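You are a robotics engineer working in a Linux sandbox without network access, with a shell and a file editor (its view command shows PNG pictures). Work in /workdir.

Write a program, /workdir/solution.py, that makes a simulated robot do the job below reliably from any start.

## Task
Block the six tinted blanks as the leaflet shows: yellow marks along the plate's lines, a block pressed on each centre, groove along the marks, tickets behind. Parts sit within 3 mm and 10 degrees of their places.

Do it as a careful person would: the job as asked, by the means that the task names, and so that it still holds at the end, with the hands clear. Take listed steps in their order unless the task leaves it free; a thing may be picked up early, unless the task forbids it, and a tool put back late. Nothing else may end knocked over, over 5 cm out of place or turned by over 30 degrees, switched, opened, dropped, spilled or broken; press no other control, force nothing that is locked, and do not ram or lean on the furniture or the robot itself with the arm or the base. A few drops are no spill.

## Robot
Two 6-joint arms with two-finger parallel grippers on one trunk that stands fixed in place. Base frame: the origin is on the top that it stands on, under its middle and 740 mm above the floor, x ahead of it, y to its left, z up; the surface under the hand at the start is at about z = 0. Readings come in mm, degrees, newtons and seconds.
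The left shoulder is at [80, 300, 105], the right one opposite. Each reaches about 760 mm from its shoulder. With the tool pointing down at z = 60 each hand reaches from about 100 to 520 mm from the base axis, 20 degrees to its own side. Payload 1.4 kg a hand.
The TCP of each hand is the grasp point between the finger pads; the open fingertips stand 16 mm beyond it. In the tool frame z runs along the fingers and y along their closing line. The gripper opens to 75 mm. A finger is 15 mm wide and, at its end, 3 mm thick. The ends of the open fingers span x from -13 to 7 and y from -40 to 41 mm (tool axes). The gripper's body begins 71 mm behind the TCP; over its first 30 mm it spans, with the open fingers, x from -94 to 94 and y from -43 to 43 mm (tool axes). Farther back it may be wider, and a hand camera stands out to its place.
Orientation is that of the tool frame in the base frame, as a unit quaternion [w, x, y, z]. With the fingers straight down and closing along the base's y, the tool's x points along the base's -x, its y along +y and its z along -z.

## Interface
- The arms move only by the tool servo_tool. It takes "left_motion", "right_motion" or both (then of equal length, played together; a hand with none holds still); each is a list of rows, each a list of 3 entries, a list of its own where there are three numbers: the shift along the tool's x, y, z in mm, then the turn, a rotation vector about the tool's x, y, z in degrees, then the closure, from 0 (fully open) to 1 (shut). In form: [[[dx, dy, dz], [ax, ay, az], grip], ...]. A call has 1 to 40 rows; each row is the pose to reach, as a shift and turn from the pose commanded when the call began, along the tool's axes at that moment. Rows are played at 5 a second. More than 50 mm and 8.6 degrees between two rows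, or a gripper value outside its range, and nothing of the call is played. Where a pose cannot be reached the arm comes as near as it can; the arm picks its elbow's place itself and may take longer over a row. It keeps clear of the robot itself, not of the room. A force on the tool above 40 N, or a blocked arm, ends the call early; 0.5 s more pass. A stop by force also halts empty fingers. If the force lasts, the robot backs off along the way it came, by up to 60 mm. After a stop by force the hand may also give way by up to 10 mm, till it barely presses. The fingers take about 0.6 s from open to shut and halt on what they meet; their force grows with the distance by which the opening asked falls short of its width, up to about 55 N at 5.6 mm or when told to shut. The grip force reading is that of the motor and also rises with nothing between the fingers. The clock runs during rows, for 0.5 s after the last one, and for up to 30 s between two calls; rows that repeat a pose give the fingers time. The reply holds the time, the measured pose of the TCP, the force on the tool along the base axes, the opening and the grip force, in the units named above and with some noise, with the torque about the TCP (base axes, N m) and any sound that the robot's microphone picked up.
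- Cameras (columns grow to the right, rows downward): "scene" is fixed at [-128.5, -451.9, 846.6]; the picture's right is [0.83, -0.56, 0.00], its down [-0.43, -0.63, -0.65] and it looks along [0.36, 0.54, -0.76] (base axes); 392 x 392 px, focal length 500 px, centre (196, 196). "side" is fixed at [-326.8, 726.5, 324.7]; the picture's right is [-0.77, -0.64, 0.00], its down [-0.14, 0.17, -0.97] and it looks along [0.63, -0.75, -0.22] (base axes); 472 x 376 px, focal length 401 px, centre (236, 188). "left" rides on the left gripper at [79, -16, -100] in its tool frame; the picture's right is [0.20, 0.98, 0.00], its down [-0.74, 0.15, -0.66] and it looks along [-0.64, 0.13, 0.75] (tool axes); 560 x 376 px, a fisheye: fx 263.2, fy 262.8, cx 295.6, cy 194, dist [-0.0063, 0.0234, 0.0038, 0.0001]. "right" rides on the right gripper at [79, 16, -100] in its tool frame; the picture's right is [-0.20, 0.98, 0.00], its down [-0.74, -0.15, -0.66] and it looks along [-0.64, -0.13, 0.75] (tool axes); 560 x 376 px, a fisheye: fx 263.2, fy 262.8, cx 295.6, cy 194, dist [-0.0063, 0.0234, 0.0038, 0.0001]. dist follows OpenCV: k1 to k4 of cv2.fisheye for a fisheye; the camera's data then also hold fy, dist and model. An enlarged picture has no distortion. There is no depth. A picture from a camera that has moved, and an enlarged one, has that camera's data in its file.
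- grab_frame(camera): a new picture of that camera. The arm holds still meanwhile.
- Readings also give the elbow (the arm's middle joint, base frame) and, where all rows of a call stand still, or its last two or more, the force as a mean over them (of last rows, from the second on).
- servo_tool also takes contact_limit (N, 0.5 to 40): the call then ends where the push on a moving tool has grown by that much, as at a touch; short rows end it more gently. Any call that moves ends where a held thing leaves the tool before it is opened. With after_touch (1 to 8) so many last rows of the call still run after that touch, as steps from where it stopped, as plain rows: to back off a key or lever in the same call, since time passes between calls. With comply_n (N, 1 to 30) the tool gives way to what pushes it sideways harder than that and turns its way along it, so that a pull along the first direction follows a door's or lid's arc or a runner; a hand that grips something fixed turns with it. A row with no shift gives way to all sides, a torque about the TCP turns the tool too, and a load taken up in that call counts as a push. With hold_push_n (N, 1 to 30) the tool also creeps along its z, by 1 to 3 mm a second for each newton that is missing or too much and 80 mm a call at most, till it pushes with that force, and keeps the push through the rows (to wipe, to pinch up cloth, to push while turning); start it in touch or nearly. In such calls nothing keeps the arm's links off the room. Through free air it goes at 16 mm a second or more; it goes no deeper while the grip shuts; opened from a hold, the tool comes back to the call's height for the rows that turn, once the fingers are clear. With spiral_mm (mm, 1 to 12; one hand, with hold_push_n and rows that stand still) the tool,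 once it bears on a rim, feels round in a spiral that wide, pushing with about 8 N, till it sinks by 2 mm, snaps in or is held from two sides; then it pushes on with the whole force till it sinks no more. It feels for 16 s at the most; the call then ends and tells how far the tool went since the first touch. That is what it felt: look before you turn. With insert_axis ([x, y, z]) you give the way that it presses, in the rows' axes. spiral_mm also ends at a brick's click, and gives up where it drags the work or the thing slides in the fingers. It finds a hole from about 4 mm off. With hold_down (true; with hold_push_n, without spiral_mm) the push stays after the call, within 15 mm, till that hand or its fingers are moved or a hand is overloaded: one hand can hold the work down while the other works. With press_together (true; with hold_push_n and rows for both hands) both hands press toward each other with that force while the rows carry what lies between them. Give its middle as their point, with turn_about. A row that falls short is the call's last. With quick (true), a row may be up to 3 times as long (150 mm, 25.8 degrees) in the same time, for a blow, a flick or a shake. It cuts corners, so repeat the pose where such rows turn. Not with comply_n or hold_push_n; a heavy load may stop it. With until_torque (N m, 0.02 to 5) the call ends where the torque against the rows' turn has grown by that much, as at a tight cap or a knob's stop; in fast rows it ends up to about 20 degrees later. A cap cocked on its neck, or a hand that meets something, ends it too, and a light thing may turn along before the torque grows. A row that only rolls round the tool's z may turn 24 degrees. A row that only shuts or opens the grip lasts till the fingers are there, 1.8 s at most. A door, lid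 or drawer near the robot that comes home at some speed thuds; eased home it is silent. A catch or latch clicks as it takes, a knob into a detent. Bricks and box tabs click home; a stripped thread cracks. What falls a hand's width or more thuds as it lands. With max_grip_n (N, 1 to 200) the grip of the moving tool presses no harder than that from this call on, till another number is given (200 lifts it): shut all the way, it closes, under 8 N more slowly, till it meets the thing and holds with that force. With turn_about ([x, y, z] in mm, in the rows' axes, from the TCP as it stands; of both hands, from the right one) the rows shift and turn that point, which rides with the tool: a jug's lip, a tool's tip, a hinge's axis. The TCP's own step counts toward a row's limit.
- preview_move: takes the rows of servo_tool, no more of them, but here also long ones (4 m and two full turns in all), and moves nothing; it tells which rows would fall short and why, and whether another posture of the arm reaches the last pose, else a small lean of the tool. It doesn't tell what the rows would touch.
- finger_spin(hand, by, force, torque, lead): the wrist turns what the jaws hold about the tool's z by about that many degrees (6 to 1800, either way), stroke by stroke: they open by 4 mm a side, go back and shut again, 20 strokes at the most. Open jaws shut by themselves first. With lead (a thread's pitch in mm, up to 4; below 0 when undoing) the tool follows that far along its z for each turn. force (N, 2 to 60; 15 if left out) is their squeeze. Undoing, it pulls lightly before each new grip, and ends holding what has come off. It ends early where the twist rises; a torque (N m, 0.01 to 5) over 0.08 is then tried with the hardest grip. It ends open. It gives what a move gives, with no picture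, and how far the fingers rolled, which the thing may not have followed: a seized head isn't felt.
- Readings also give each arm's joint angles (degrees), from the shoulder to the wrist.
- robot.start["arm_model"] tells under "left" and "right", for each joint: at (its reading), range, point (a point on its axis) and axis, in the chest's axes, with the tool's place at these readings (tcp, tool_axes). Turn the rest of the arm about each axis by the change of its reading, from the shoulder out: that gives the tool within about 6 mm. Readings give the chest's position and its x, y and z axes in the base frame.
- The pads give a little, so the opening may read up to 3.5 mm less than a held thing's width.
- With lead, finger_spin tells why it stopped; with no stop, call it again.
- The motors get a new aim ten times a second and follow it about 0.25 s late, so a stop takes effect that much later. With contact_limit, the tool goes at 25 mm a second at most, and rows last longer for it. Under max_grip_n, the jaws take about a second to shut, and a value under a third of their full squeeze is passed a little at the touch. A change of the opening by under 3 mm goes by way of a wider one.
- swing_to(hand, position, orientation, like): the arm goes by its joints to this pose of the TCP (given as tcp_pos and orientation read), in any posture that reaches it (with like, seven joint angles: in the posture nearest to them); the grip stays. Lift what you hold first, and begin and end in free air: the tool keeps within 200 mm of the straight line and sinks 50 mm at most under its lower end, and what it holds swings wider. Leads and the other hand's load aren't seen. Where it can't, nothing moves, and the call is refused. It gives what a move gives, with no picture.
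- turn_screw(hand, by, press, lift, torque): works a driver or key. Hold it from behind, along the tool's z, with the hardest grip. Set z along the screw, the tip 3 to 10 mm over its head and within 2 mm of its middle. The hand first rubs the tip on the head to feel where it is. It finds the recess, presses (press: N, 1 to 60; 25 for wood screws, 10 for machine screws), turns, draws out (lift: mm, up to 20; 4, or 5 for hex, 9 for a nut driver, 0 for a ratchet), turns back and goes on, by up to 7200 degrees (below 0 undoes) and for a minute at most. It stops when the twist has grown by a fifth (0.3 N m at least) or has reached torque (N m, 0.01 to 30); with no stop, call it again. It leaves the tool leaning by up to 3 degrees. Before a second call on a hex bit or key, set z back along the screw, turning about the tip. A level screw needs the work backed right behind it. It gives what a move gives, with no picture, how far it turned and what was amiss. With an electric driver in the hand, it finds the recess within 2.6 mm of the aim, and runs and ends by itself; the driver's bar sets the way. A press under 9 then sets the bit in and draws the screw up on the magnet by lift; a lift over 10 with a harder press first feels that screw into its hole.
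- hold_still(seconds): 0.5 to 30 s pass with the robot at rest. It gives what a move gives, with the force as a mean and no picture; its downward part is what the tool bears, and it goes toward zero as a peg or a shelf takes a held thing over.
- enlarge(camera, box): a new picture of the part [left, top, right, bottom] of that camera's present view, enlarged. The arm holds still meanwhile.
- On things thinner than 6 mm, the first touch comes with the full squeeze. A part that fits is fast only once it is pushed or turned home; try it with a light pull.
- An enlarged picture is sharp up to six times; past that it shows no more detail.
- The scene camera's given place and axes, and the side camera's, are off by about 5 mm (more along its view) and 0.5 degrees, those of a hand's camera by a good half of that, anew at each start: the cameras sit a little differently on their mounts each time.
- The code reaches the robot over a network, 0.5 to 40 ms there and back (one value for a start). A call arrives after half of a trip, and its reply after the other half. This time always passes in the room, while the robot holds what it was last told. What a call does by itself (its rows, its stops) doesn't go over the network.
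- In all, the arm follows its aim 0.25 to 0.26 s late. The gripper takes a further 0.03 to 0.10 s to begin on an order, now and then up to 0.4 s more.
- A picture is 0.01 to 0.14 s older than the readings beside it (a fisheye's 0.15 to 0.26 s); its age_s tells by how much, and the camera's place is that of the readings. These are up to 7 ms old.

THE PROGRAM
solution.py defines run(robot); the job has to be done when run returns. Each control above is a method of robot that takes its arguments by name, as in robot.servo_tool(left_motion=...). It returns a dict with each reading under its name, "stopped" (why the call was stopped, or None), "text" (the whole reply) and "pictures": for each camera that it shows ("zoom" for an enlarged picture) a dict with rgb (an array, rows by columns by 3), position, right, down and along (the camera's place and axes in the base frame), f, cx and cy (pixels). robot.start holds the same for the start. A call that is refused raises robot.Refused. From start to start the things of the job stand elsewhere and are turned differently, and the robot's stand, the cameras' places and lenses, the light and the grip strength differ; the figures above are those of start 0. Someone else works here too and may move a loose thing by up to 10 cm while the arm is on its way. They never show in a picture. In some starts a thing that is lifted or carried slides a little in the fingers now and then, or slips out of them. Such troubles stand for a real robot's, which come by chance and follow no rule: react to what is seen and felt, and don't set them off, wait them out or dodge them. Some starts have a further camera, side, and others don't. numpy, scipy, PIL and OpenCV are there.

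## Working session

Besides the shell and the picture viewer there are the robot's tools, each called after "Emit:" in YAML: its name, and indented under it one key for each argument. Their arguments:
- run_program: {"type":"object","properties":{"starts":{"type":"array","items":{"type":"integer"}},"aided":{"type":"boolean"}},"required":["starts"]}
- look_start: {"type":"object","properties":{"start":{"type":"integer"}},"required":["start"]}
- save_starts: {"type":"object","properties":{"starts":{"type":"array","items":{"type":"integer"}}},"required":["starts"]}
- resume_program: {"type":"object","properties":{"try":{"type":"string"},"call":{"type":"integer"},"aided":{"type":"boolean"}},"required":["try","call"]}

Start 0 reads:
time: 0.0
left_tcp_pos: [397.4, 294.6, 115.7]
left_orientation: [-0.005, -0.003, 1.0, -0.005]
left_contact_force: [-0.4, 0.2, -0.3]
left_torque: [-0.01, 0.0, 0.01]
left_grip_width: 75.0
left_gripper_force: 0.0
left_joint angles: [0.5, 25.1, 0.0, 76.1, 79.4, 89.4, 0.8]
left_elbow: [192.1, 299.0, 344.1]
right_tcp_pos: [399.9, -295.1, 120.8]
right_orientation: [-0.006, 0.002, 1.0, 0.006]
right_contact_force: [-0.4, 0.0, -0.7]
right_torque: [0.03, -0.02, -0.03]
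right_grip_width: 75.0
right_gripper_force: 0.0
right_joint angles: [0.4, 25.9, 0.0, 73.8, 81.0, 89.3, 0.6]
right_elbow: [194.9, -299.0, 342.9]
chest position: [0.1, -0.0, 104.8]
chest axes: [[1.0, 0.0, 0.0], [0.0, 1.0, 0.0], [0.0, 0.0, 1.0]]
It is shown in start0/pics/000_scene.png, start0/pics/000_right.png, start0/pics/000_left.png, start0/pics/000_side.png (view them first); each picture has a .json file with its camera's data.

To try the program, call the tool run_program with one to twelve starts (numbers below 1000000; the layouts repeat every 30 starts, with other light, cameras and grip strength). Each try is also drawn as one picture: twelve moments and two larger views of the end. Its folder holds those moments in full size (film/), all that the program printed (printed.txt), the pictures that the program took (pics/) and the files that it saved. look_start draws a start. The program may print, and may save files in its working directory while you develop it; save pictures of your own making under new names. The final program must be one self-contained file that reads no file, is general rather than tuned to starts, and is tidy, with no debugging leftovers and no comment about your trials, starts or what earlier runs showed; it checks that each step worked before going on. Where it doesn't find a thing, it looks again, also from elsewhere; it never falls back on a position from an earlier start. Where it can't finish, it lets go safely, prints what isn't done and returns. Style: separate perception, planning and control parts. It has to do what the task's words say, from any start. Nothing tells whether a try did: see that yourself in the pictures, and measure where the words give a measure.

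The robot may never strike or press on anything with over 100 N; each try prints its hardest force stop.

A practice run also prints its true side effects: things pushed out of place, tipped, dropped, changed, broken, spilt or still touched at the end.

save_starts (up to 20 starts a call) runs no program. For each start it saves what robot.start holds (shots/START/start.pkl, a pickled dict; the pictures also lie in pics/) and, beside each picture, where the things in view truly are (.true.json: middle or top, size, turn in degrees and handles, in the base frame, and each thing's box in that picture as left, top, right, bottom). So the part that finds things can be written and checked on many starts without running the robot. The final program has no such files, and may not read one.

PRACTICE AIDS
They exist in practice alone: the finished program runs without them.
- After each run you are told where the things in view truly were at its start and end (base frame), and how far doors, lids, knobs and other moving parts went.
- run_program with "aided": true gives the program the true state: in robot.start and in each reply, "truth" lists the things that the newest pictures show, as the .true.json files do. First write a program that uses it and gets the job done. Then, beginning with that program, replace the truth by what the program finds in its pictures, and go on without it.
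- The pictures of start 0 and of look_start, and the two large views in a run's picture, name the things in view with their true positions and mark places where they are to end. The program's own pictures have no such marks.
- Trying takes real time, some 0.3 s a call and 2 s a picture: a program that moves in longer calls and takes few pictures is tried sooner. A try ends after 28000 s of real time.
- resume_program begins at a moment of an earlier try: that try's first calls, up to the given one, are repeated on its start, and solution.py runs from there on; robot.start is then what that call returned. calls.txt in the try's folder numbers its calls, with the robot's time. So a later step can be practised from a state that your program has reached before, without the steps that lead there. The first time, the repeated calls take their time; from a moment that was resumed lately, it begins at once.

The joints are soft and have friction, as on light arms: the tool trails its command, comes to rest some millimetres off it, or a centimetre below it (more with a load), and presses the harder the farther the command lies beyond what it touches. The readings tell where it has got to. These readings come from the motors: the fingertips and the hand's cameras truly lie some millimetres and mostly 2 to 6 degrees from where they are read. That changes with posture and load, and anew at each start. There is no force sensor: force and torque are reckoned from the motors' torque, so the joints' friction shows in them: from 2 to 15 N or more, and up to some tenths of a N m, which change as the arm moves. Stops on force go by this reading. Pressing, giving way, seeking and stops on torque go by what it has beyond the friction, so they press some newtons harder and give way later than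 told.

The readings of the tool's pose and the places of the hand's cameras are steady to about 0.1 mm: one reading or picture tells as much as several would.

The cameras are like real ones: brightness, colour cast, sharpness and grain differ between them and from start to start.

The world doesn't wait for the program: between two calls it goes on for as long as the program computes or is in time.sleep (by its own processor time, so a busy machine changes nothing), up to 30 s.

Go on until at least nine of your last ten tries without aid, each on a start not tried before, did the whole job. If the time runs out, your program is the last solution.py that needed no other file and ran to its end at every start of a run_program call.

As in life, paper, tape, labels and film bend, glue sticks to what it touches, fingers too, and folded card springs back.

```bash
cd /workdir; ls -laR . | head -50; cat start0/pics/*.json; nproc; free -g; python3 -V
```

```text
.:
total 16
drwxr-xr-x  4 agent agent 4096 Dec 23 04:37 .
drwxr-xr-x 22 root  root  4096 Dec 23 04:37 ..
drwxr-xr-x  2 agent agent 4096 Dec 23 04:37 pics
drwxr-xr-x  3 agent agent 4096 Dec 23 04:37 start0

./pics:
total 8
drwxr-xr-x 2 agent agent 4096 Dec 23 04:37 .
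drwxr-xr-x 4 agent agent 4096 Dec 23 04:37 ..

./start0:
total 12
drwxr-xr-x 3 agent agent 4096 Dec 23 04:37 .
drwxr-xr-x 4 agent agent 4096 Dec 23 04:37 ..
drwxr-xr-x 2 agent agent 4096 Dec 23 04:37 pics

./start0/pics:
total 1200
drwxr-xr-x 2 agent agent   4096 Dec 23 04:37 .
drwxr-xr-x 3 agent agent   4096 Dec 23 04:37 ..
-rw-r--r-- 1 agent agent    272 Jan  1  1970 000_left.json
-rw-r--r-- 1 agent agent 275059 Jan  1  1970 000_left.png
-rw-r--r-- 1 agent agent    273 Jan  1  1970 000_right.json
-rw-r--r-- 1 agent agent 323433 Jan  1  1970 000_right.png
-rw-r--r-- 1 agent agent    197 Jan  1  1970 000_scene.json
-rw-r--r-- 1 agent agent 288018 Jan  1  1970 000_scene.png
-rw-r--r-- 1 agent agent    196 Jan  1  1970 000_side.json
-rw-r--r-- 1 agent agent 308895 Jan  1  1970 000_side.png
{"position": [320.1, 279.0, 216.6], "right": [-0.2078, 0.9782, -0.0083], "down": [0.7454, 0.1639, 0.6463], "along": [0.6335, 0.1282, -0.7631], "f": 263.2, "cx": 295.6, "cy": 194.0, "fy": 262.8, "dist": [-0.0063, 0.0234, 0.0038, 0.0001], "model": "fisheye", "age_s": 0.164}{"position": [322.3, -279.7, 223.1], "right": [0.2063, 0.9785, 0.0088], "down": [0.7467, -0.1632, 0.6448], "along": [0.6324, -0.1264, -0.7643], "f": 263.2, "cx": 295.6, "cy": 194.0, "fy": 262.8, "dist": [-0.0063, 0.0234, 0.0038, 0.0001], "model": "fisheye", "age_s": 0.217}{"position": [-128.5, -451.9, 846.6], "right": [0.8306, -0.5569, 0.0], "down": [-0.4254, -0.6344, -0.6454], "along": [0.3594, 0.5361, -0.7639], "f": 499.7, "cx": 196.0, "cy": 196.0, "age_s": 0.048}{"position": [-326.8, 726.5, 324.7], "right": [-0.767, -0.6417, 0.0], "down": [-0.1432, 0.1711, -0.9748], "along": [0.6255, -0.7477, -0.2231], "f": 400.6, "cx": 236.0, "cy": 188.0, "age_s": 0.035}2
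               total        used        free      shared  buff/cache   available
Mem:               3           0           3           0           0           3
Swap:              0           0           0
Python 3.13.15
```

View /workdir/start0/pics/000_scene.png

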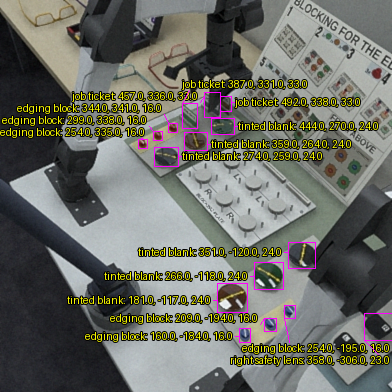

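View /workdir/start0/pics/000_right.png

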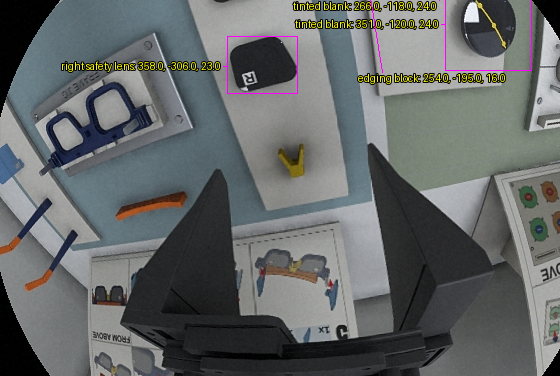

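View /workdir/start0/pics/000_left.png

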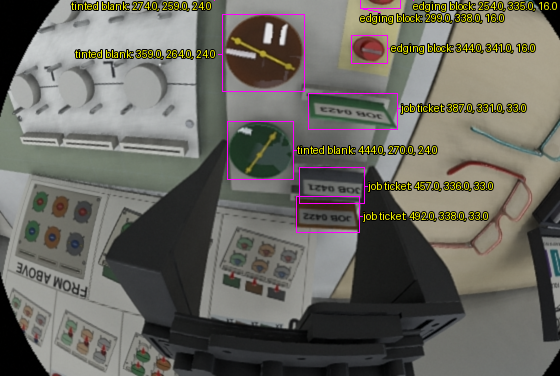

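View /workdir/start0/pics/000_side.png

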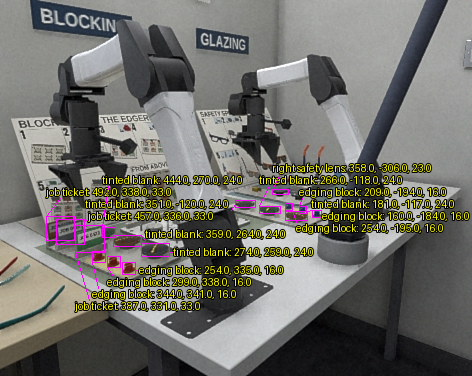

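Emit:
save_starts:
  starts: [0,1,2,3,4,5,6,7,8,9,10,11,12,13,14,15,16,17,18,19]

```text
shots/0: start.pkl, pics/000_scene.true.json, pics/000_right.true.json, pics/000_left.true.json, pics/000_side.true.json
shots/1: start.pkl, pics/000_scene.true.json, pics/000_right.true.json, pics/000_left.true.json, pics/000_side.true.json
shots/2: start.pkl, pics/000_scene.true.json, pics/000_right.true.json, pics/000_left.true.json, pics/000_side.true.json
shots/3: start.pkl, pics/000_scene.true.json, pics/000_right.true.json, pics/000_left.true.json, pics/000_side.true.json
shots/4: start.pkl, pics/000_scene.true.json, pics/000_right.true.json, pics/000_left.true.json, pics/000_side.true.json
shots/5: start.pkl, pics/000_scene.true.json, pics/000_right.true.json, pics/000_left.true.json, pics/000_side.true.json
shots/6: start.pkl, pics/000_scene.true.json, pics/000_right.true.json, pics/000_left.true.json, pics/000_side.true.json
shots/7: start.pkl, pics/000_scene.true.json, pics/000_right.true.json, pics/000_left.true.json, pics/000_side.true.json
shots/8: start.pkl, pics/000_scene.true.json, pics/000_right.true.json, pics/000_left.true.json, pics/000_side.true.json
shots/9: start.pkl, pics/000_scene.true.json, pics/000_right.true.json, pics/000_left.true.json, pics/000_side.true.json
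shots/10: start.pkl, pics/000_scene.true.json, pics/000_right.true.json, pics/000_left.true.json, pics/000_side.true.json
shots/11: start.pkl, pics/000_scene.true.json, pics/000_right.true.json, pics/000_left.true.json, pics/000_side.true.json
shots/12: start.pkl, pics/000_scene.true.json, pics/000_right.true.json, pics/000_left.true.json, pics/000_side.true.json
shots/13: start.pkl, pics/000_scene.true.json, pics/000_right.true.json, pics/000_left.true.json, pics/000_side.true.json
shots/14: start.pkl, pics/000_scene.true.json, pics/000_right.true.json, pics/000_left.true.json, pics/000_side.true.json
shots/15: start.pkl, pics/000_scene.true.json, pics/000_right.true.json, pics/000_left.true.json, pics/000_side.true.json
shots/16: start.pkl, pics/000_scene.true.json, pics/000_right.true.json, pics/000_left.true.json, pics/000_side.true.json
shots/17: start.pkl, pics/000_scene.true.json, pics/000_right.true.json, pics/000_left.true.json, pics/000_side.true.json
shots/18: start.pkl, pics/000_scene.true.json, pics/000_right.true.json, pics/000_left.true.json, pics/000_side.true.json
shots/19: start.pkl, pics/000_scene.true.json, pics/000_right.true.json, pics/000_left.true.json, pics/000_side.true.json
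```

Emit:
look_start:
  start: 1

```text
time: 0.0
left_tcp_pos: [397.6, 295.0, 116.4]
left_orientation: [-0.003, -0.001, 1.0, -0.005]
left_contact_force: [-0.2, -0.7, 1.2]
left_torque: [0.0, -0.03, 0.01]
left_grip_width: 75.0
left_gripper_force: 0.0
left_joint angles: [0.5, 25.0, 0.0, 76.1, 79.4, 89.4, 0.6]
left_elbow: [191.2, 298.9, 344.0]
right_tcp_pos: [398.2, -294.4, 120.8]
right_orientation: [-0.01, 0.003, 1.0, 0.005]
right_contact_force: [0.1, -0.4, 0.7]
right_torque: [0.01, 0.0, 0.0]
right_grip_width: 75.0
right_gripper_force: 0.1
right_joint angles: [0.5, 26.0, 0.0, 73.8, 81.4, 89.4, 0.8]
right_elbow: [195.9, -299.0, 341.9]
chest position: [0.1, 0.1, 105.1]
chest axes: [[1.0, 0.0, 0.0], [0.0, 1.0, 0.0], [0.0, 0.0, 1.0]]
pictures: runs/002_start1/pics/000_scene.png, runs/002_start1/pics/000_right.png, runs/002_start1/pics/000_left.png, runs/002_start1/pics/000_side.png
```

```bash
cd /workdir; ls shots/0 shots/0/pics; for c in scene left; do python3 -c "
import json
d=json.load(open('shots/0/pics/000_$c.true.json'))
print(type(d))
for t in (d if isinstance(d,list) else [d]): print(t)
"; done; python3 -c "
import pickle
d=pickle.load(open('shots/0/start.pkl','rb'))
for k,v in d.items():
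    if k=='pictures':
        for c,p in v.items(): print(c,{a:(b.shape if hasattr(b,'shape') else b) for a,b in p.items()})
    else: print(k,v)
"; pip list 2>/dev/null
```

```text
shots/0:
pics
start.pkl

shots/0/pics:
000_left.json
000_left.png
000_left.true.json
000_right.json
000_right.png
000_right.true.json
000_scene.json
000_scene.png
000_scene.true.json
000_side.json
000_side.png
000_side.true.json
<class 'dict'>
{'time_s': 0.0, 'things': [{'name': 'tinted blank', 'centre': [274.0, 259.0, 24.0], 'size': [55.0, 55.0, 8.0], 'yaw': -51.0, 'tilt': 0, 'foot_top_z': [20.0, 28.0], 'box': [154, 147, 178, 166]}, {'name': 'edging block', 'centre': [254.0, 335.0, 16.0], 'size': [25.0, 19.0, 14.0], 'yaw': -86.0, 'tilt': 0, 'foot_top_z': [9.0, 23.0], 'box': [138, 139, 147, 148]}, {'name': 'tinted blank', 'centre': [351.0, -120.0, 24.0], 'size': [55.0, 55.0, 8.0], 'yaw': -141.0, 'tilt': 0, 'foot_top_z': [20.0, 28.0], 'box': [288, 242, 315, 268]}, {'name': 'edging block', 'centre': [160.0, -184.0, 16.0], 'size': [25.0, 19.0, 14.0], 'yaw': 59.0, 'tilt': 0, 'foot_top_z': [9.0, 23.0], 'box': [239, 328, 250, 342]}, {'name': 'job ticket', 'centre': [457.0, 336.0, 33.0], 'size': [60.0, 1.0, 50.0], 'yaw': -86.0, 'tilt': 3, 'foot_top_z': [8.0, 58.0], 'box': [204, 92, 220, 117]}, {'name': 'tinted blank', 'centre': [181.0, -117.0, 24.0], 'size': [55.0, 55.0, 8.0], 'yaw': -11.0, 'tilt': 0, 'foot_top_z': [20.0, 28.0], 'box': [217, 283, 247, 312]}, {'name': 'edging block', 'centre': [299.0, 338.0, 16.0], 'size': [25.0, 19.0, 14.0], 'yaw': -86.0, 'tilt': 0, 'foot_top_z': [9.0, 23.0], 'box': [153, 131, 162, 140]}, {'name': 'tinted blank', 'centre': [359.0, 264.0, 24.0], 'size': [55.0, 55.0, 8.0], 'yaw': -111.0, 'tilt': 0, 'foot_top_z': [20.0, 28.0], 'box': [184, 132, 207, 150]}, {'name': 'edging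 block', 'centre': [209.0, -194.0, 16.0], 'size': [25.0, 19.0, 14.0], 'yaw': -91.0, 'tilt': 0, 'foot_top_z': [9.0, 23.0], 'box': [264, 318, 276, 331]}, {'name': 'job ticket', 'centre': [492.0, 338.0, 33.0], 'size': [60.0, 1.0, 50.0], 'yaw': -86.0, 'tilt': 3, 'foot_top_z': [8.0, 58.0], 'box': [220, 96, 231, 111]}, {'name': 'tinted blank', 'centre': [444.0, 270.0, 24.0], 'size': [55.0, 55.0, 8.0], 'yaw': -26.0, 'tilt': 0, 'foot_top_z': [20.0, 28.0], 'box': [211, 118, 234, 134]}, {'name': 'edging block', 'centre': [344.0, 341.0, 16.0], 'size': [25.0, 19.0, 14.0], 'yaw': -86.0, 'tilt': 0, 'foot_top_z': [9.0, 23.0], 'box': [168, 123, 177, 132]}, {'name': 'tinted blank', 'centre': [266.0, -118.0, 24.0], 'size': [55.0, 55.0, 8.0], 'yaw': -71.0, 'tilt': 0, 'foot_top_z': [20.0, 28.0], 'box': [254, 262, 283, 289]}, {'name': 'edging block', 'centre': [254.0, -195.0, 16.0], 'size': [25.0, 19.0, 14.0], 'yaw': -91.0, 'tilt': 0, 'foot_top_z': [9.0, 23.0], 'box': [284, 305, 295, 318]}, {'name': 'job ticket', 'centre': [387.0, 331.0, 33.0], 'size': [60.0, 1.0, 50.0], 'yaw': -86.0, 'tilt': 3, 'foot_top_z': [8.0, 58.0], 'box': [182, 103, 197, 128]}, {'name': 'right safety lens', 'centre': [358.0, -306.0, 23.0], 'size': [46.0, 36.0, 6.0], 'yaw': -90.0, 'tilt': 0, 'foot_top_z': [20.0, 26.0], 'box': [364, 313, 392, 340]}]}
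<class 'dict'>
{'time_s': 0.0, 'things': [{'name': 'tinted blank', 'centre': [274.0, 259.0, 24.0], 'size': [55.0, 55.0, 8.0], 'yaw': -51.0, 'tilt': 0, 'foot_top_z': [20.0, 28.0], 'box': [218, -108, 320, -23]}, {'name': 'edging block', 'centre': [254.0, 335.0, 16.0], 'size': [25.0, 19.0, 14.0], 'yaw': -86.0, 'tilt': 0, 'foot_top_z': [9.0, 23.0], 'box': [367, -85, 414, -48]}, {'name': 'tinted blank', 'centre': [351.0, -120.0, 24.0], 'size': [55.0, 55.0, 8.0], 'yaw': -141.0, 'tilt': 0, 'foot_top_z': [20.0, 28.0]}, {'name': 'edging block', 'centre': [160.0, -184.0, 16.0], 'size': [25.0, 19.0, 14.0], 'yaw': 59.0, 'tilt': 0, 'foot_top_z': [9.0, 23.0]}, {'name': 'job ticket', 'centre': [457.0, 336.0, 33.0], 'size': [60.0, 1.0, 50.0], 'yaw': -86.0, 'tilt': 3, 'foot_top_z': [8.0, 58.0], 'box': [299, 167, 364, 203]}, {'name': 'tinted blank', 'centre': [181.0, -117.0, 24.0], 'size': [55.0, 55.0, 8.0], 'yaw': -11.0, 'tilt': 0, 'foot_top_z': [20.0, 28.0]}, {'name': 'edging block', 'centre': [299.0, 338.0, 16.0], 'size': [25.0, 19.0, 14.0], 'yaw': -86.0, 'tilt': 0, 'foot_top_z': [9.0, 23.0], 'box': [360, -23, 400, 8]}, {'name': 'tinted blank', 'centre': [359.0, 264.0, 24.0], 'size': [55.0, 55.0, 8.0], 'yaw': -111.0, 'tilt': 0, 'foot_top_z': [20.0, 28.0], 'box': [222, 14, 304, 91]}, {'name': 'edging block', 'centre': [209.0, -194.0, 16.0], 'size': [25.0, 19.0, 14.0], 'yaw': -91.0, 'tilt': 0, 'foot_top_z': [9.0, 23.0]}, {'name': 'job ticket', 'centre': [492.0, 338.0, 33.0], 'size': [60.0, 1.0, 50.0], 'yaw': -86.0, 'tilt': 3, 'foot_top_z': [8.0, 58.0], 'box': [296, 196, 359, 232]}, {'name': 'tinted blank', 'centre': [444.0, 270.0, 24.0], 'size': [55.0, 55.0, 8.0], 'yaw': -26.0, 'tilt': 0, 'foot_top_z': [20.0, 28.0], 'box': [227, 121, 293, 179]}, {'name': 'edging block', 'centre': [344.0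, 341.0, 16.0], 'size': [25.0, 19.0, 14.0], 'yaw': -86.0, 'tilt': 0, 'foot_top_z': [9.0, 23.0], 'box': [351, 35, 387, 63]}, {'name': 'tinted blank', 'centre': [266.0, -118.0, 24.0], 'size': [55.0, 55.0, 8.0], 'yaw': -71.0, 'tilt': 0, 'foot_top_z': [20.0, 28.0]}, {'name': 'edging block', 'centre': [254.0, -195.0, 16.0], 'size': [25.0, 19.0, 14.0], 'yaw': -91.0, 'tilt': 0, 'foot_top_z': [9.0, 23.0]}, {'name': 'job ticket', 'centre': [387.0, 331.0, 33.0], 'size': [60.0, 1.0, 50.0], 'yaw': -86.0, 'tilt': 3, 'foot_top_z': [8.0, 58.0], 'box': [308, 93, 397, 129]}, {'name': 'right safety lens', 'centre': [358.0, -306.0, 23.0], 'size': [46.0, 36.0, 6.0], 'yaw': -90.0, 'tilt': 0, 'foot_top_z': [20.0, 26.0]}]}
stopped None
text time: 0.0
left_tcp_pos: [397.4, 294.6, 115.7]
left_orientation: [-0.005, -0.003, 1.0, -0.005]
left_contact_force: [-0.4, 0.2, -0.3]
left_torque: [-0.01, 0.0, 0.01]
left_grip_width: 75.0
left_gripper_force: 0.0
left_joint angles: [0.5, 25.1, 0.0, 76.1, 79.4, 89.4, 0.8]
left_elbow: [192.1, 299.0, 344.1]
right_tcp_pos: [399.9, -295.1, 120.8]
right_orientation: [-0.006, 0.002, 1.0, 0.006]
right_contact_force: [-0.4, 0.0, -0.7]
right_torque: [0.03, -0.02, -0.03]
right_grip_width: 75.0
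right_gripper_force: 0.0
right_joint angles: [0.4, 25.9, 0.0, 73.8, 81.0, 89.3, 0.6]
right_elbow: [194.9, -299.0, 342.9]
chest position: [0.1, -0.0, 104.8]
chest axes: [[1.0, 0.0, 0.0], [0.0, 1.0, 0.0], [0.0, 0.0, 1.0]]
time 0.0
left_tcp_pos [397.4, 294.6, 115.7]
left_orientation [-0.005, -0.003, 1.0, -0.005]
left_contact_force [-0.4, 0.2, -0.3]
left_torque [-0.01, 0.0, 0.01]
left_grip_width 75.0
left_gripper_force 0.0
left_joint angles [0.5, 25.1, 0.0, 76.1, 79.4, 89.4, 0.8]
left_elbow [192.1, 299.0, 344.1]
right_tcp_pos [399.9, -295.1, 120.8]
right_orientation [-0.006, 0.002, 1.0, 0.006]
right_contact_force [-0.4, 0.0, -0.7]
right_torque [0.03, -0.02, -0.03]
right_grip_width 75.0
right_gripper_force 0.0
right_joint angles [0.4, 25.9, 0.0, 73.8, 81.0, 89.3, 0.6]
right_elbow [194.9, -299.0, 342.9]
chest position [0.1, -0.0, 104.8]
chest axes [[1.0, 0.0, 0.0], [0.0, 1.0, 0.0], [0.0, 0.0, 1.0]]
scene {'position': (3,), 'right': (3,), 'down': (3,), 'along': (3,), 'f': 499.7, 'cx': 196.0, 'cy': 196.0, 'age_s': 0.048, 'rgb': (392, 392, 3)}
right {'position': (3,), 'right': (3,), 'down': (3,), 'along': (3,), 'f': 263.2, 'cx': 295.6, 'cy': 194.0, 'fy': 262.8, 'dist': (4,), 'model': 'fisheye', 'age_s': 0.217, 'rgb': (376, 560, 3)}
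left {'position': (3,), 'right': (3,), 'down': (3,), 'along': (3,), 'f': 263.2, 'cx': 295.6, 'cy': 194.0, 'fy': 262.8, 'dist': (4,), 'model': 'fisheye', 'age_s': 0.164, 'rgb': (376, 560, 3)}
side {'position': (3,), 'right': (3,), 'down': (3,), 'along': (3,), 'f': 400.6, 'cx': 236.0, 'cy': 188.0, 'age_s': 0.035, 'rgb': (376, 472, 3)}
arm_model {'left': {'at': [0.52, 25.06, 0.0, 76.12, 79.43, 89.42, 0.8], 'range': [[-148.0, 173.0], [-88.0, 118.0], [0.0, 0.0], [2.0, 175.0], [-88.0, 88.0], [2.0, 178.0], [-118.0, 118.0]], 'point': [[60.0, 300.0, -40.9], [80.0, 299.8, 0.0], [80.0, 299.8, 0.0], [191.8, 298.8, 239.2], [443.8, 296.5, 250.6], [482.5, 296.2, 176.1], [442.6, 296.2, 141.3]], 'axis': [[0.0, 0.0, -1.0], [0.0091, 1.0, 0.0], [0.0, 0.0, 0.0], [0.0091, 1.0, 0.0], [0.0091, 1.0, 0.0], [0.9999, -0.0091, -0.0105], [0.0106, 0.01, 0.9999]], 'slides': [False, False, False, False, False, False, False], 'tcp': [397.2, 294.7, 10.8], 'tool_axes': [[-0.9999, -0.0048, 0.0107], [-0.0049, 0.9999, -0.01], [-0.0106, -0.01, -0.9999]]}, 'right': {'at': [0.41, 25.87, 0.0, 73.79, 81.04, 89.28, 0.61], 'range': [[-148.0, 173.0], [-88.0, 118.0], [0.0, 0.0], [2.0, 175.0], [-88.0, 88.0], [2.0, 178.0], [-118.0, 118.0]], 'point': [[60.0, -300.0, -40.9], [80.0, -299.8, 0.0], [80.0, -299.8, 0.0], [195.2, -299.0, 237.6], [446.8, -297.2, 255.7], [485.4, -297.0, 181.2], [445.4, -296.8, 146.4]], 'axis': [[0.0, 0.0, 1.0], [-0.0071, 1.0, 0.0], [0.0, 0.0, 0.0], [-0.0071, 1.0, 0.0], [-0.0071, 1.0, 0.0], [-0.9999, -0.0071, 0.0122], [-0.0122, 0.0125, -0.9998]], 'slides': [False, False, False, False, False, False, False], 'tcp': [399.8, -295.0, 15.9], 'tool_axes': [[-0.9999, 0.0037, 0.0123], [0.0038, 0.9999, 0.0125], [-0.0122, 0.0125, -0.9998]]}}
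```

View /workdir/runs/002_start1/pics/000_scene.png

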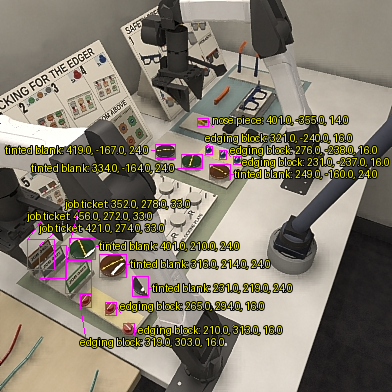

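Emit:
save_starts:
  starts: [20,21,22,23,24,25,26,27,28,29]

```text
shots/20: start.pkl, pics/000_scene.true.json, pics/000_right.true.json, pics/000_left.true.json, pics/000_side.true.json
shots/21: start.pkl, pics/000_scene.true.json, pics/000_right.true.json, pics/000_left.true.json, pics/000_side.true.json
shots/22: start.pkl, pics/000_scene.true.json, pics/000_right.true.json, pics/000_left.true.json, pics/000_side.true.json
shots/23: start.pkl, pics/000_scene.true.json, pics/000_right.true.json, pics/000_left.true.json, pics/000_side.true.json
shots/24: start.pkl, pics/000_scene.true.json, pics/000_right.true.json, pics/000_left.true.json, pics/000_side.true.json
shots/25: start.pkl, pics/000_scene.true.json, pics/000_right.true.json, pics/000_left.true.json, pics/000_side.true.json
shots/26: start.pkl, pics/000_scene.true.json, pics/000_right.true.json, pics/000_left.true.json, pics/000_side.true.json
shots/27: start.pkl, pics/000_scene.true.json, pics/000_right.true.json, pics/000_left.true.json, pics/000_side.true.json
shots/28: start.pkl, pics/000_scene.true.json, pics/000_right.true.json, pics/000_left.true.json, pics/000_side.true.json
shots/29: start.pkl, pics/000_scene.true.json, pics/000_right.true.json, pics/000_left.true.json, pics/000_side.true.json
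```

```bash
cd /workdir; mkdir -p v; cat > mont.py <<'E'
import pickle,numpy as np,cv2,sys
def mont(ims,cols,labels=None):
    h=max(i.shape[0] for i in ims); w=max(i.shape[1] for i in ims)
    rows=(len(ims)+cols-1)//cols
    M=np.zeros((rows*h,cols*w,3),np.uint8)
    for k,i in enumerate(ims):
        i=np.ascontiguousarray(i)
        if labels: cv2.putText(i,str(labels[k]),(4,18),0,0.6,(255,255,0),2)
        M[k//cols*h:k//cols*h+i.shape[0],k%cols*w:k%cols*w+i.shape[1]]=i
    return M
def save(p,M): cv2.imwrite(p,M[...,::-1])
if __name__=='__main__':
    S=[pickle.load(open(f'shots/{i}/start.pkl','rb')) for i in range(12)]
    save('v/scenes.png',mont([s['pictures']['scene']['rgb'].copy() for s in S],4,list(range(12))))
    save('v/lefts.png',mont([s['pictures']['left']['rgb'].copy() for s in S[:9]],3,list(range(9))))
E
python3 mont.py; python3 -c "import cv2,scipy,numpy;print(cv2.__version__,scipy.__version__,numpy.__version__)"
```

```text
4.12.0 1.16.1 2.3.5
```

View /workdir/v/scenes.png

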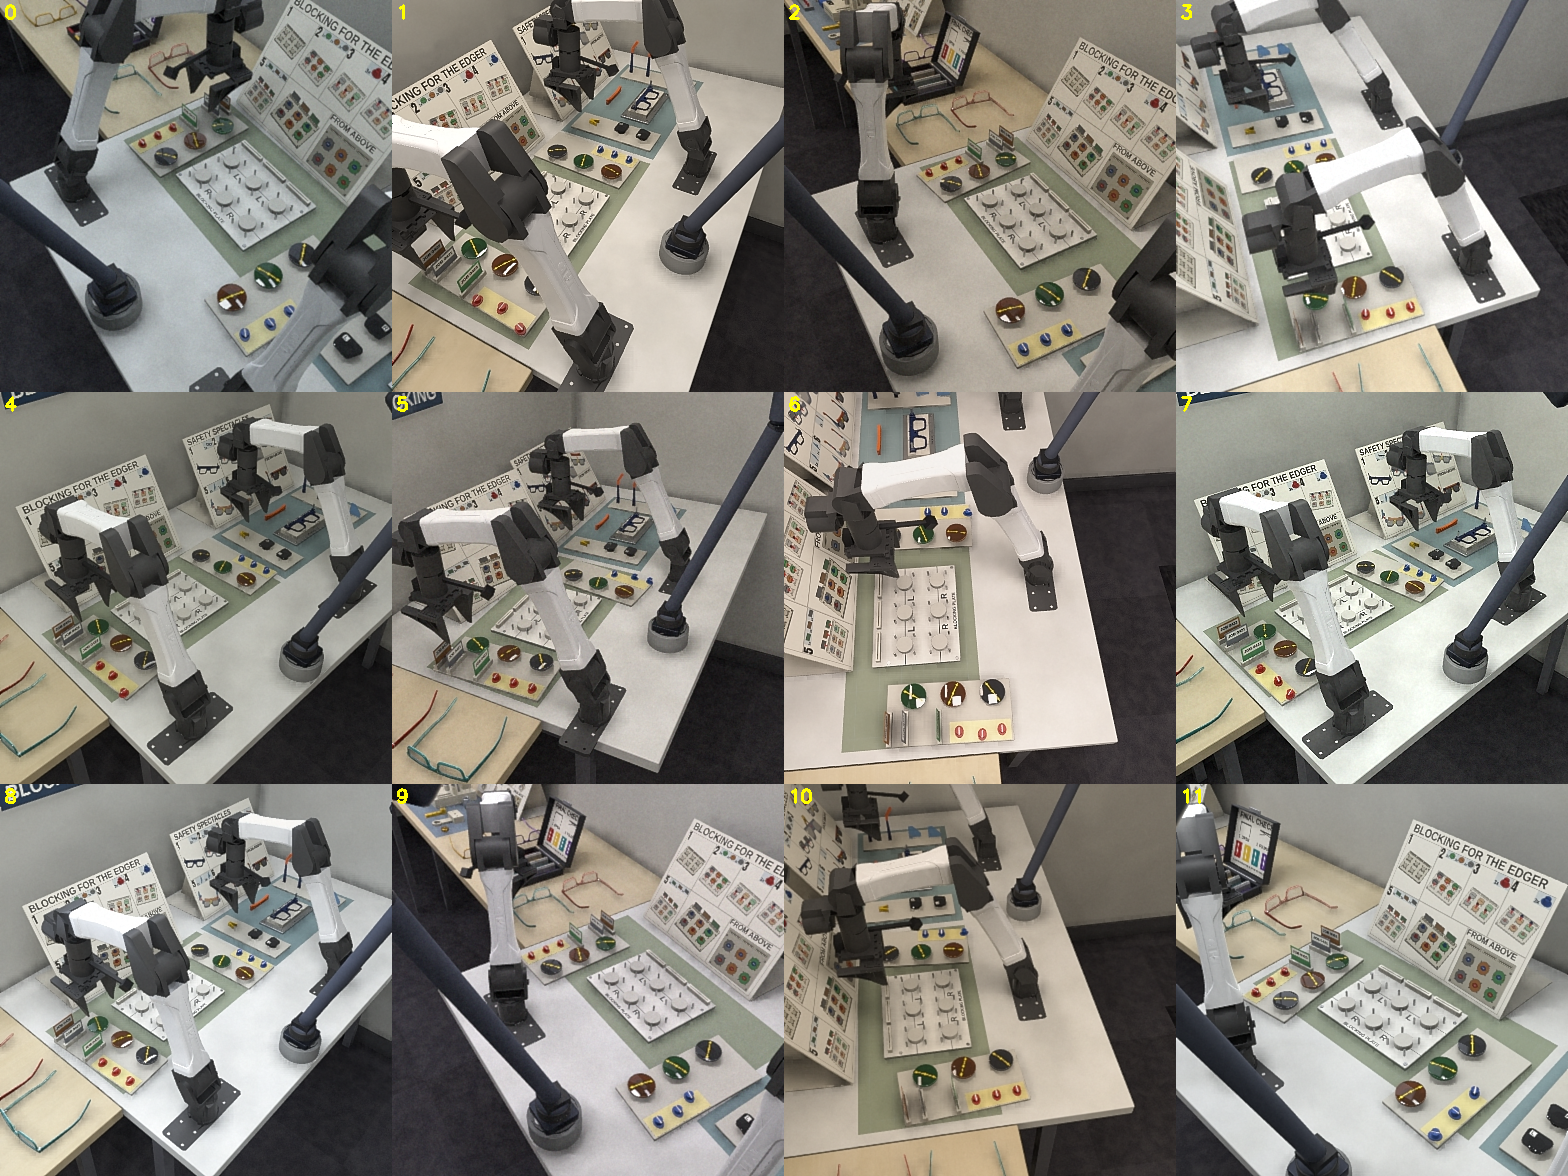

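```bash
cd /workdir; cat > tab.py <<'E'
import pickle,json,numpy as np,glob
for i in range(30):
    s=pickle.load(open(f'shots/{i}/start.pkl','rb'))
    T=json.load(open(f'shots/{i}/pics/000_scene.true.json'))['things']
    print(i,list(s['pictures']),s['left_tcp_pos'],s['right_tcp_pos'],s['chest position'], s['pictures']['scene']['position'], s['pictures']['scene']['f'],s['pictures']['scene']['rgb'].shape, s['pictures']['left']['rgb'].shape, s['pictures']['left']['f'])
    for n in ['tinted blank','edging block','job ticket']:
        print('    ',n[-6:],[(int(t['centre'][0]),int(t['centre'][1]),int(t['yaw'])) for t in sorted(T,key=lambda t:(t['centre'][1]>50,t['centre'][0])) if t['name']==n])
E
python3 tab.py
```

```text
0 ['scene', 'right', 'left', 'side'] [397.4, 294.6, 115.7] [399.9, -295.1, 120.8] [0.1, -0.0, 104.8] [-128.5 -451.9  846.6] 499.7 (392, 392, 3) (376, 560, 3) 263.2
      blank [(181, -117, -11), (266, -118, -71), (351, -120, -141), (274, 259, -51), (359, 264, -111), (444, 270, -26)]
      block [(160, -184, 59), (209, -194, -91), (254, -195, -91), (254, 335, -86), (299, 338, -86), (344, 341, -86)]
     ticket [(387, 331, -86), (457, 336, -86), (492, 338, -86)]
1 ['scene', 'right', 'left', 'side'] [397.6, 295.0, 116.4] [398.2, -294.4, 120.8] [0.1, 0.1, 105.1] [-69.4 575.3 711.7] 398.4 (392, 392, 3) (376, 560, 3) 263.2
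      blank [(249, -160, -12), (334, -164, -72), (419, -167, -142), (231, 219, -58), (316, 214, -118), (401, 210, -33)]
      block [(231, -237, -92), (276, -238, -92), (321, -240, -92), (210, 313, 164), (265, 294, -93), (319, 303, 91)]
     ticket [(352, 278, -93), (421, 274, -93), (456, 272, -93)]
2 ['scene', 'right', 'left', 'side'] [191.0, 630.5, 112.1] [398.4, -295.6, 120.9] [0.0, 0.1, 105.1] [-129.3 -484.1  770.5] 490.3 (392, 392, 3) (376, 560, 3) 263.2
      blank [(189, -26, -13), (274, -31, -73), (359, -35, -143), (259, 359, -48), (343, 371, -108), (428, 382, -23)]
      block [(170, -102, -93), (215, -104, -93), (260, -107, -93), (234, 434, -83), (279, 440, -83), (324, 446, -83)]
     ticket [(367, 439, -83), (436, 448, -83), (471, 453, -83)]
3 ['scene', 'right', 'left', 'side'] [395.5, 294.6, 115.8] [398.6, -295.9, 120.3] [-0.1, -0.1, 104.9] [ 516.3  899.5 1006.1] 538.5 (392, 392, 3) (376, 560, 3) 263.2
      blank [(285, -111, -10), (370, -112, -70), (455, -113, -140), (252, 287, -56), (337, 285, -116), (422, 284, -31)]
      block [(270, -188, -90), (315, -189, -90), (360, -189, -90), (238, 364, -91), (283, 363, -91), (333, 349, 75)]
     ticket [(370, 350, -91), (440, 349, -91), (475, 348, -91)]
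4 ['scene', 'right', 'left', 'side'] [397.5, 295.1, 116.5] [398.2, -295.5, 121.1] [-0.1, -0.1, 104.9] [-396.9  724.4  920.2] 496.9 (392, 392, 3) (376, 560, 3) 263.2
      blank [(290, -134, -6), (375, -128, -66), (460, -122, -136), (256, 262, -50), (340, 269, -110), (425, 277, -25)]
      block [(281, -212, -86), (326, -208, -86), (371, -205, -86), (222, 354, 90), (279, 341, -85), (324, 345, -85)]
     ticket [(367, 337, -85), (437, 343, -85), (472, 346, -85)]
5 ['scene', 'right', 'left', 'side'] [397.2, 294.8, 115.4] [399.1, -295.2, 120.7] [0.0, 0.1, 104.9] [-255.   983.   801.4] 511.4 (392, 392, 3) (376, 560, 3) 263.2
      blank [(169, -131, -16), (254, -141, -76), (338, -150, -146), (229, 226, -51), (314, 231, -111), (399, 236, -26)]
      block [(127, -224, 142), (175, -225, 163), (235, -216, -96), (210, 301, -86), (255, 304, -86), (300, 307, -86)]
     ticket [(342, 298, -86), (412, 302, -86), (447, 304, -86)]
6 ['scene', 'right', 'left', 'side'] [396.9, 294.6, 116.1] [399.4, -294.2, 121.0] [-0.0, 0.1, 105.0] [242.5 812.7 960.5] 434.4 (392, 392, 3) (376, 560, 3) 263.2
      blank [(204, 589, -56), (258, 172, -11), (289, 587, -116), (343, 170, -71), (374, 585, -31), (428, 168, -141)]
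      block [(190, 666, -91), (224, 104, -15), (233, 673, 81), (280, 664, -91), (286, 95, -91), (331, 94, -91)]
     ticket [(322, 651, -91), (392, 650, -91), (427, 649, -91)]
7 ['scene', 'right', 'left', 'side'] [397.5, 294.1, 115.8] [399.0, -294.8, 121.2] [0.0, -0.1, 105.1] [-474.3  743.2  840.6] 510.7 (392, 392, 3) (376, 560, 3) 263.2
      blank [(283, -131, 1), (366, -114, -59), (449, -97, -129), (228, 279, -54), (313, 281, -114), (398, 282, -29)]
      block [(283, -210, -79), (328, -201, -79), (372, -192, -79), (195, 351, 117), (244, 349, 164), (302, 357, -89)]
     ticket [(344, 346, -89), (414, 347, -89), (449, 348, -89)]
8 ['scene', 'right', 'left', 'side'] [396.1, 295.4, 122.3] [398.4, -295.3, 120.7] [0.0, -0.1, 105.0] [-340.9  785.6  940.8] 492.0 (392, 392, 3) (376, 560, 3) 263.2
      blank [(265, -126, -9), (350, -124, -69), (435, -122, -139), (256, 279, -51), (341, 284, -111), (426, 290, -26)]
      block [(252, -203, -89), (297, -202, -89), (342, -201, -89), (236, 355, -86), (281, 358, -86), (326, 361, -86)]
     ticket [(369, 351, -86), (439, 356, -86), (474, 358, -86)]
9 ['scene', 'right', 'left', 'side'] [189.6, 631.3, 112.0] [397.7, -295.4, 121.1] [-0.1, 0.0, 105.0] [-195.9 -422.8  787.5] 465.0 (392, 392, 3) (376, 560, 3) 263.2
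      blank [(179, -27, -13), (264, -31, -73), (349, -35, -143), (208, 379, -53), (293, 382, -113), (378, 384, -28)]
      block [(160, -103, -93), (205, -105, -93), (245, -93, -103), (191, 456, -88), (236, 457, -88), (281, 459, -88)]
     ticket [(323, 448, -88), (393, 450, -88), (428, 451, -88)]
10 ['scene', 'right', 'left', 'side'] [397.3, 294.5, 127.3] [394.4, -295.3, 126.3] [0.1, 0.2, 105.1] [ 297.4 1174.6 1017.7] 538.5 (392, 392, 3) (376, 560, 3) 263.2
      blank [(160, 515, -50), (223, 154, -15), (245, 522, -110), (308, 147, -75), (330, 529, -25), (393, 140, -145)]
      block [(139, 591, -85), (184, 594, -85), (185, 80, 13), (229, 598, -85), (247, 75, -95), (291, 71, -95)]
     ticket [(272, 590, -85), (342, 595, -85), (376, 598, -85)]
11 ['scene', 'right', 'left', 'side'] [189.5, 628.9, 112.4] [399.0, -294.9, 121.0] [-0.0, 0.1, 104.9] [-256.  -367.6  783.4] 537.9 (392, 392, 3) (376, 560, 3) 263.2
      blank [(222, 8, -13), (307, 3, -73), (392, -1, -143), (229, 363, -48), (313, 373, -108), (397, 383, -23)]
      block [(190, -73, -60), (248, -70, -93), (308, -69, 26), (205, 438, -83), (249, 443, -83), (294, 448, -83)]
     ticket [(337, 441, -83), (407, 449, -83), (442, 453, -83)]
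12 ['scene', 'right', 'left', 'side'] [399.2, 294.4, 117.5] [396.2, -294.3, 123.0] [-0.1, -0.1, 105.0] [-179.1  791.1 1041.1] 511.4 (392, 392, 3) (376, 560, 3) 263.2
      blank [(208, -134, -15), (293, -141, -75), (377, -148, -145), (282, 213, -50), (366, 221, -110), (451, 229, -25)]
      block [(187, -210, -95), (229, -232, -144), (276, -217, -95), (260, 289, -85), (305, 293, -85), (350, 297, -85)]
     ticket [(393, 289, -85), (462, 295, -85), (497, 298, -85)]
13 ['scene', 'right', 'left', 'side'] [189.5, 629.7, 112.6] [398.1, -295.1, 120.7] [0.0, -0.1, 104.9] [-192.7 -564.  1227.4] 538.5 (392, 392, 3) (376, 560, 3) 263.2
      blank [(98, -18, -10), (183, -18, -70), (268, -18, -140), (239, 379, -56), (324, 378, -116), (409, 376, -31)]
      block [(83, -95, -90), (128, -95, -90), (173, -95, -90), (210, 449, -47), (270, 455, -91), (315, 455, -91)]
     ticket [(357, 442, -91), (427, 441, -91), (462, 441, -91)]
14 ['scene', 'right', 'left', 'side'] [399.1, 294.5, 109.4] [397.0, -295.0, 121.9] [0.1, -0.2, 105.1] [-436.6  873.9 1172.4] 538.5 (392, 392, 3) (376, 560, 3) 263.2
      blank [(117, 559, -52), (177, 170, 0), (202, 563, -112), (261, 184, -60), (286, 567, -27), (345, 199, -130)]
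      block [(98, 635, -87), (134, 643, 105), (175, 92, -80), (188, 639, -87), (220, 99, -80), (264, 107, -80)]
     ticket [(231, 629, -87), (301, 632, -87), (336, 634, -87)]
15 ['scene', 'right', 'left', 'side'] [398.4, 294.4, 115.3] [398.8, -295.1, 120.9] [-0.1, 0.0, 105.1] [513.5 904.  979.4] 534.4 (392, 392, 3) (376, 560, 3) 263.2
      blank [(292, -112, -12), (377, -114, -72), (462, -116, -142), (231, 260, -50), (316, 267, -110), (401, 275, -25)]
      block [(275, -188, -92), (320, -189, -92), (365, -191, -92), (210, 336, -85), (255, 339, -85), (299, 343, -85)]
     ticket [(342, 335, -85), (412, 341, -85), (447, 344, -85)]
16 ['scene', 'right', 'left', 'side'] [189.9, 629.2, 112.6] [398.8, -294.6, 120.8] [-0.0, 0.0, 104.8] [-107.1 -360.3  854.7] 465.7 (392, 392, 3) (376, 560, 3) 263.2
      blank [(260, -11, -13), (345, -16, -73), (430, -20, -143), (275, 361, -53), (360, 364, -113), (445, 366, -28)]
      block [(248, -101, -79), (286, -90, -93), (331, -92, -93), (258, 437, -88), (303, 439, -88), (350, 451, 24)]
     ticket [(390, 430, -88), (460, 432, -88), (495, 433, -88)]
17 ['scene', 'right', 'left', 'side'] [398.3, 294.6, 116.2] [398.4, -294.3, 121.0] [0.1, -0.1, 105.0] [353.7 815.  911.4] 384.3 (392, 392, 3) (376, 560, 3) 263.2
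      blank [(156, 569, -55), (205, 190, -6), (241, 570, -115), (290, 196, -66), (326, 570, -30), (375, 202, -136)]
      block [(141, 646, -90), (186, 646, -90), (196, 112, -86), (231, 647, -90), (240, 115, -86), (285, 119, -86)]
     ticket [(273, 635, -90), (343, 636, -90), (378, 636, -90)]
18 ['scene', 'right', 'left', 'side'] [397.1, 294.3, 115.9] [399.5, -295.0, 120.5] [0.0, -0.1, 105.0] [-145.7 -418.4  809.8] 434.3 (392, 392, 3) (376, 560, 3) 263.2
      blank [(236, -88, -12), (321, -91, -72), (406, -94, -142), (226, 283, -59), (311, 277, -119), (395, 271, -34)]
      block [(218, -164, -92), (263, -166, -92), (305, -154, 4), (216, 360, -94), (261, 357, -94), (306, 354, -94)]
     ticket [(347, 340, -94), (417, 335, -94), (452, 333, -94)]
19 ['scene', 'right', 'left', 'side'] [397.3, 294.9, 116.2] [399.2, -294.9, 120.9] [0.2, 0.1, 105.1] [-270.4  833.6  921. ] 519.8 (392, 392, 3) (376, 560, 3) 263.2
      blank [(289, -132, -9), (374, -131, -69), (459, -130, -139), (242, 289, -59), (326, 282, -119), (411, 276, -34)]
      block [(275, -209, -89), (320, -209, -89), (365, -208, -89), (232, 366, -94), (277, 363, -94), (309, 356, 81)]
     ticket [(363, 345, -94), (433, 340, -94), (468, 337, -94)]
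20 ['scene', 'right', 'left', 'side'] [400.4, 294.8, 109.9] [399.3, -295.0, 121.1] [-0.0, 0.0, 105.1] [-422.5 -572.6 1041.2] 538.5 (392, 392, 3) (376, 560, 3) 263.2
      blank [(199, -106, -19), (283, -119, -79), (367, -132, -149), (243, 275, -59), (328, 268, -119), (413, 262, -34)]
      block [(173, -180, -99), (220, -176, -139), (261, -194, -99), (234, 352, -94), (279, 349, -94), (324, 346, -94)]
     ticket [(365, 331, -94), (435, 326, -94), (469, 323, -94)]
21 ['scene', 'right', 'left', 'side'] [189.3, 628.8, 111.5] [396.1, -295.1, 124.3] [-0.1, -0.1, 105.0] [-259.5  737.1  736.1] 496.0 (392, 392, 3) (376, 560, 3) 263.2
      blank [(215, -86, 3), (298, -67, -57), (381, -48, -127), (219, 339, -56), (304, 337, -116), (389, 335, -31)]
      block [(217, -164, -77), (261, -154, -77), (305, -144, -77), (206, 416, -91), (251, 415, -91), (296, 414, -91)]
     ticket [(337, 401, -91), (407, 400, -91), (442, 399, -91)]
22 ['scene', 'right', 'left', 'side'] [399.9, 295.0, 108.1] [399.4, -295.3, 121.0] [-0.0, -0.1, 105.0] [-242.1  609.8  698.6] 432.5 (392, 392, 3) (376, 560, 3) 263.2
      blank [(187, -130, -2), (271, -117, -62), (355, -105, -132), (292, 272, -53), (377, 275, -113), (462, 278, -28)]
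      block [(183, -208, -82), (228, -201, -82), (282, -196, -101), (275, 349, -88), (320, 350, -88), (367, 369, 108)]
     ticket [(407, 341, -88), (477, 343, -88), (512, 344, -88)]
23 ['scene', 'right', 'left', 'side'] [397.1, 295.0, 120.6] [394.9, -295.1, 126.1] [-0.0, 0.1, 105.1] [-159.4 -506.4  789.4] 382.7 (392, 392, 3) (376, 560, 3) 263.2
      blank [(141, -59, -6), (226, -53, -66), (311, -47, -136), (213, 328, -59), (297, 322, -119), (382, 316, -34)]
      block [(131, -137, -86), (176, -134, -86), (221, -131, -86), (203, 406, -94), (248, 402, -94), (293, 399, -94)]
     ticket [(334, 384, -94), (404, 380, -94), (439, 377, -94)]
24 ['scene', 'right', 'left', 'side'] [397.8, 294.6, 114.5] [398.2, -294.3, 119.9] [0.1, -0.1, 105.0] [601.4 872.9 942.1] 538.5 (392, 392, 3) (376, 560, 3) 263.2
      blank [(243, -149, -17), (327, -159, -77), (412, -169, -147), (269, 232, -61), (353, 224, -121), (438, 215, -36)]
      block [(219, -223, -97), (264, -229, -97), (308, -234, -97), (262, 311, -96), (306, 306, -96), (351, 301, -96)]
     ticket [(392, 285, -96), (461, 278, -96), (496, 274, -96)]
25 ['scene', 'right', 'left', 'side'] [399.1, 294.8, 115.7] [398.8, -295.3, 120.6] [-0.1, -0.1, 105.0] [-322.1  913.4  782.6] 522.1 (392, 392, 3) (376, 560, 3) 263.2
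      blank [(187, -170, -9), (272, -169, -69), (357, -168, -139), (203, 229, -57), (288, 226, -117), (373, 224, -32)]
      block [(173, -247, -89), (218, -246, -89), (259, -262, -18), (191, 306, -92), (236, 305, -92), (280, 303, -92)]
     ticket [(322, 290, -92), (392, 288, -92), (427, 287, -92)]
26 ['scene', 'right', 'left', 'side'] [397.8, 294.5, 116.2] [397.5, -294.8, 121.3] [-0.1, 0.1, 105.1] [387.6 605.  822. ] 396.6 (392, 392, 3) (376, 560, 3) 263.2
      blank [(263, -102, -17), (348, -112, -77), (432, -123, -147), (259, 254, -49), (344, 263, -109), (428, 272, -24)]
      block [(239, -177, -97), (284, -182, -97), (329, -188, -97), (236, 329, -84), (281, 334, -84), (339, 327, 32)]
     ticket [(369, 331, -84), (438, 339, -84), (473, 342, -84)]
27 ['scene', 'right', 'left', 'side'] [397.7, 294.8, 109.8] [399.4, -294.4, 121.5] [0.1, -0.2, 105.1] [-281.1  813.9  949.9] 483.3 (392, 392, 3) (376, 560, 3) 263.2
      blank [(270, -138, -5), (355, -130, -65), (440, -123, -135), (284, 292, -58), (369, 288, -118), (454, 283, -33)]
      block [(262, -216, -85), (307, -212, -85), (352, -208, -85), (273, 370, -93), (326, 368, 80), (363, 365, -93)]
     ticket [(405, 351, -93), (474, 347, -93), (509, 345, -93)]
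28 ['scene', 'right', 'left', 'side'] [398.5, 295.2, 125.5] [396.6, -294.9, 127.9] [-0.1, 0.1, 104.9] [-202.1  745.5 1111.1] 538.5 (392, 392, 3) (376, 560, 3) 263.2
      blank [(165, -126, -18), (249, -137, -78), (333, -148, -148), (274, 233, -56), (359, 232, -116), (444, 231, -31)]
      block [(140, -200, -98), (184, -206, -98), (229, -212, -98), (260, 311, -91), (305, 310, -91), (350, 309, -91)]
     ticket [(392, 297, -91), (462, 296, -91), (497, 295, -91)]
29 ['scene', 'right', 'left', 'side'] [394.7, 294.7, 116.3] [398.4, -294.6, 120.9] [0.1, 0.0, 105.1] [ 159.1  743.3 1146. ] 538.5 (392, 392, 3) (376, 560, 3) 263.2
      blank [(276, -116, -10), (361, -116, -70), (446, -117, -140), (260, 265, -57), (345, 261, -117), (430, 258, -32)]
      block [(261, -193, -90), (306, -193, -90), (351, -193, -90), (249, 342, -92), (290, 355, -158), (339, 339, -92)]
     ticket [(380, 325, -92), (450, 322, -92), (485, 321, -92)]
```

```bash
cd /workdir; cat > solution.py <<'E'
def run(robot):
    for box in ([235,35,392,230],[255,40,335,120],[310,60,392,142],[240,85,320,165],[290,140,375,225],[170,160,320,275],[125,120,250,205],[195,255,335,375]):
        r=robot.enlarge(camera='scene',box=box)
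        p=r['pictures']['zoom']
        print(r['text'], {k:(v.shape if k=='rgb' else v) for k,v in p.items()})
    print([a for a in dir(robot)])
E
```

```text
(no output)
```

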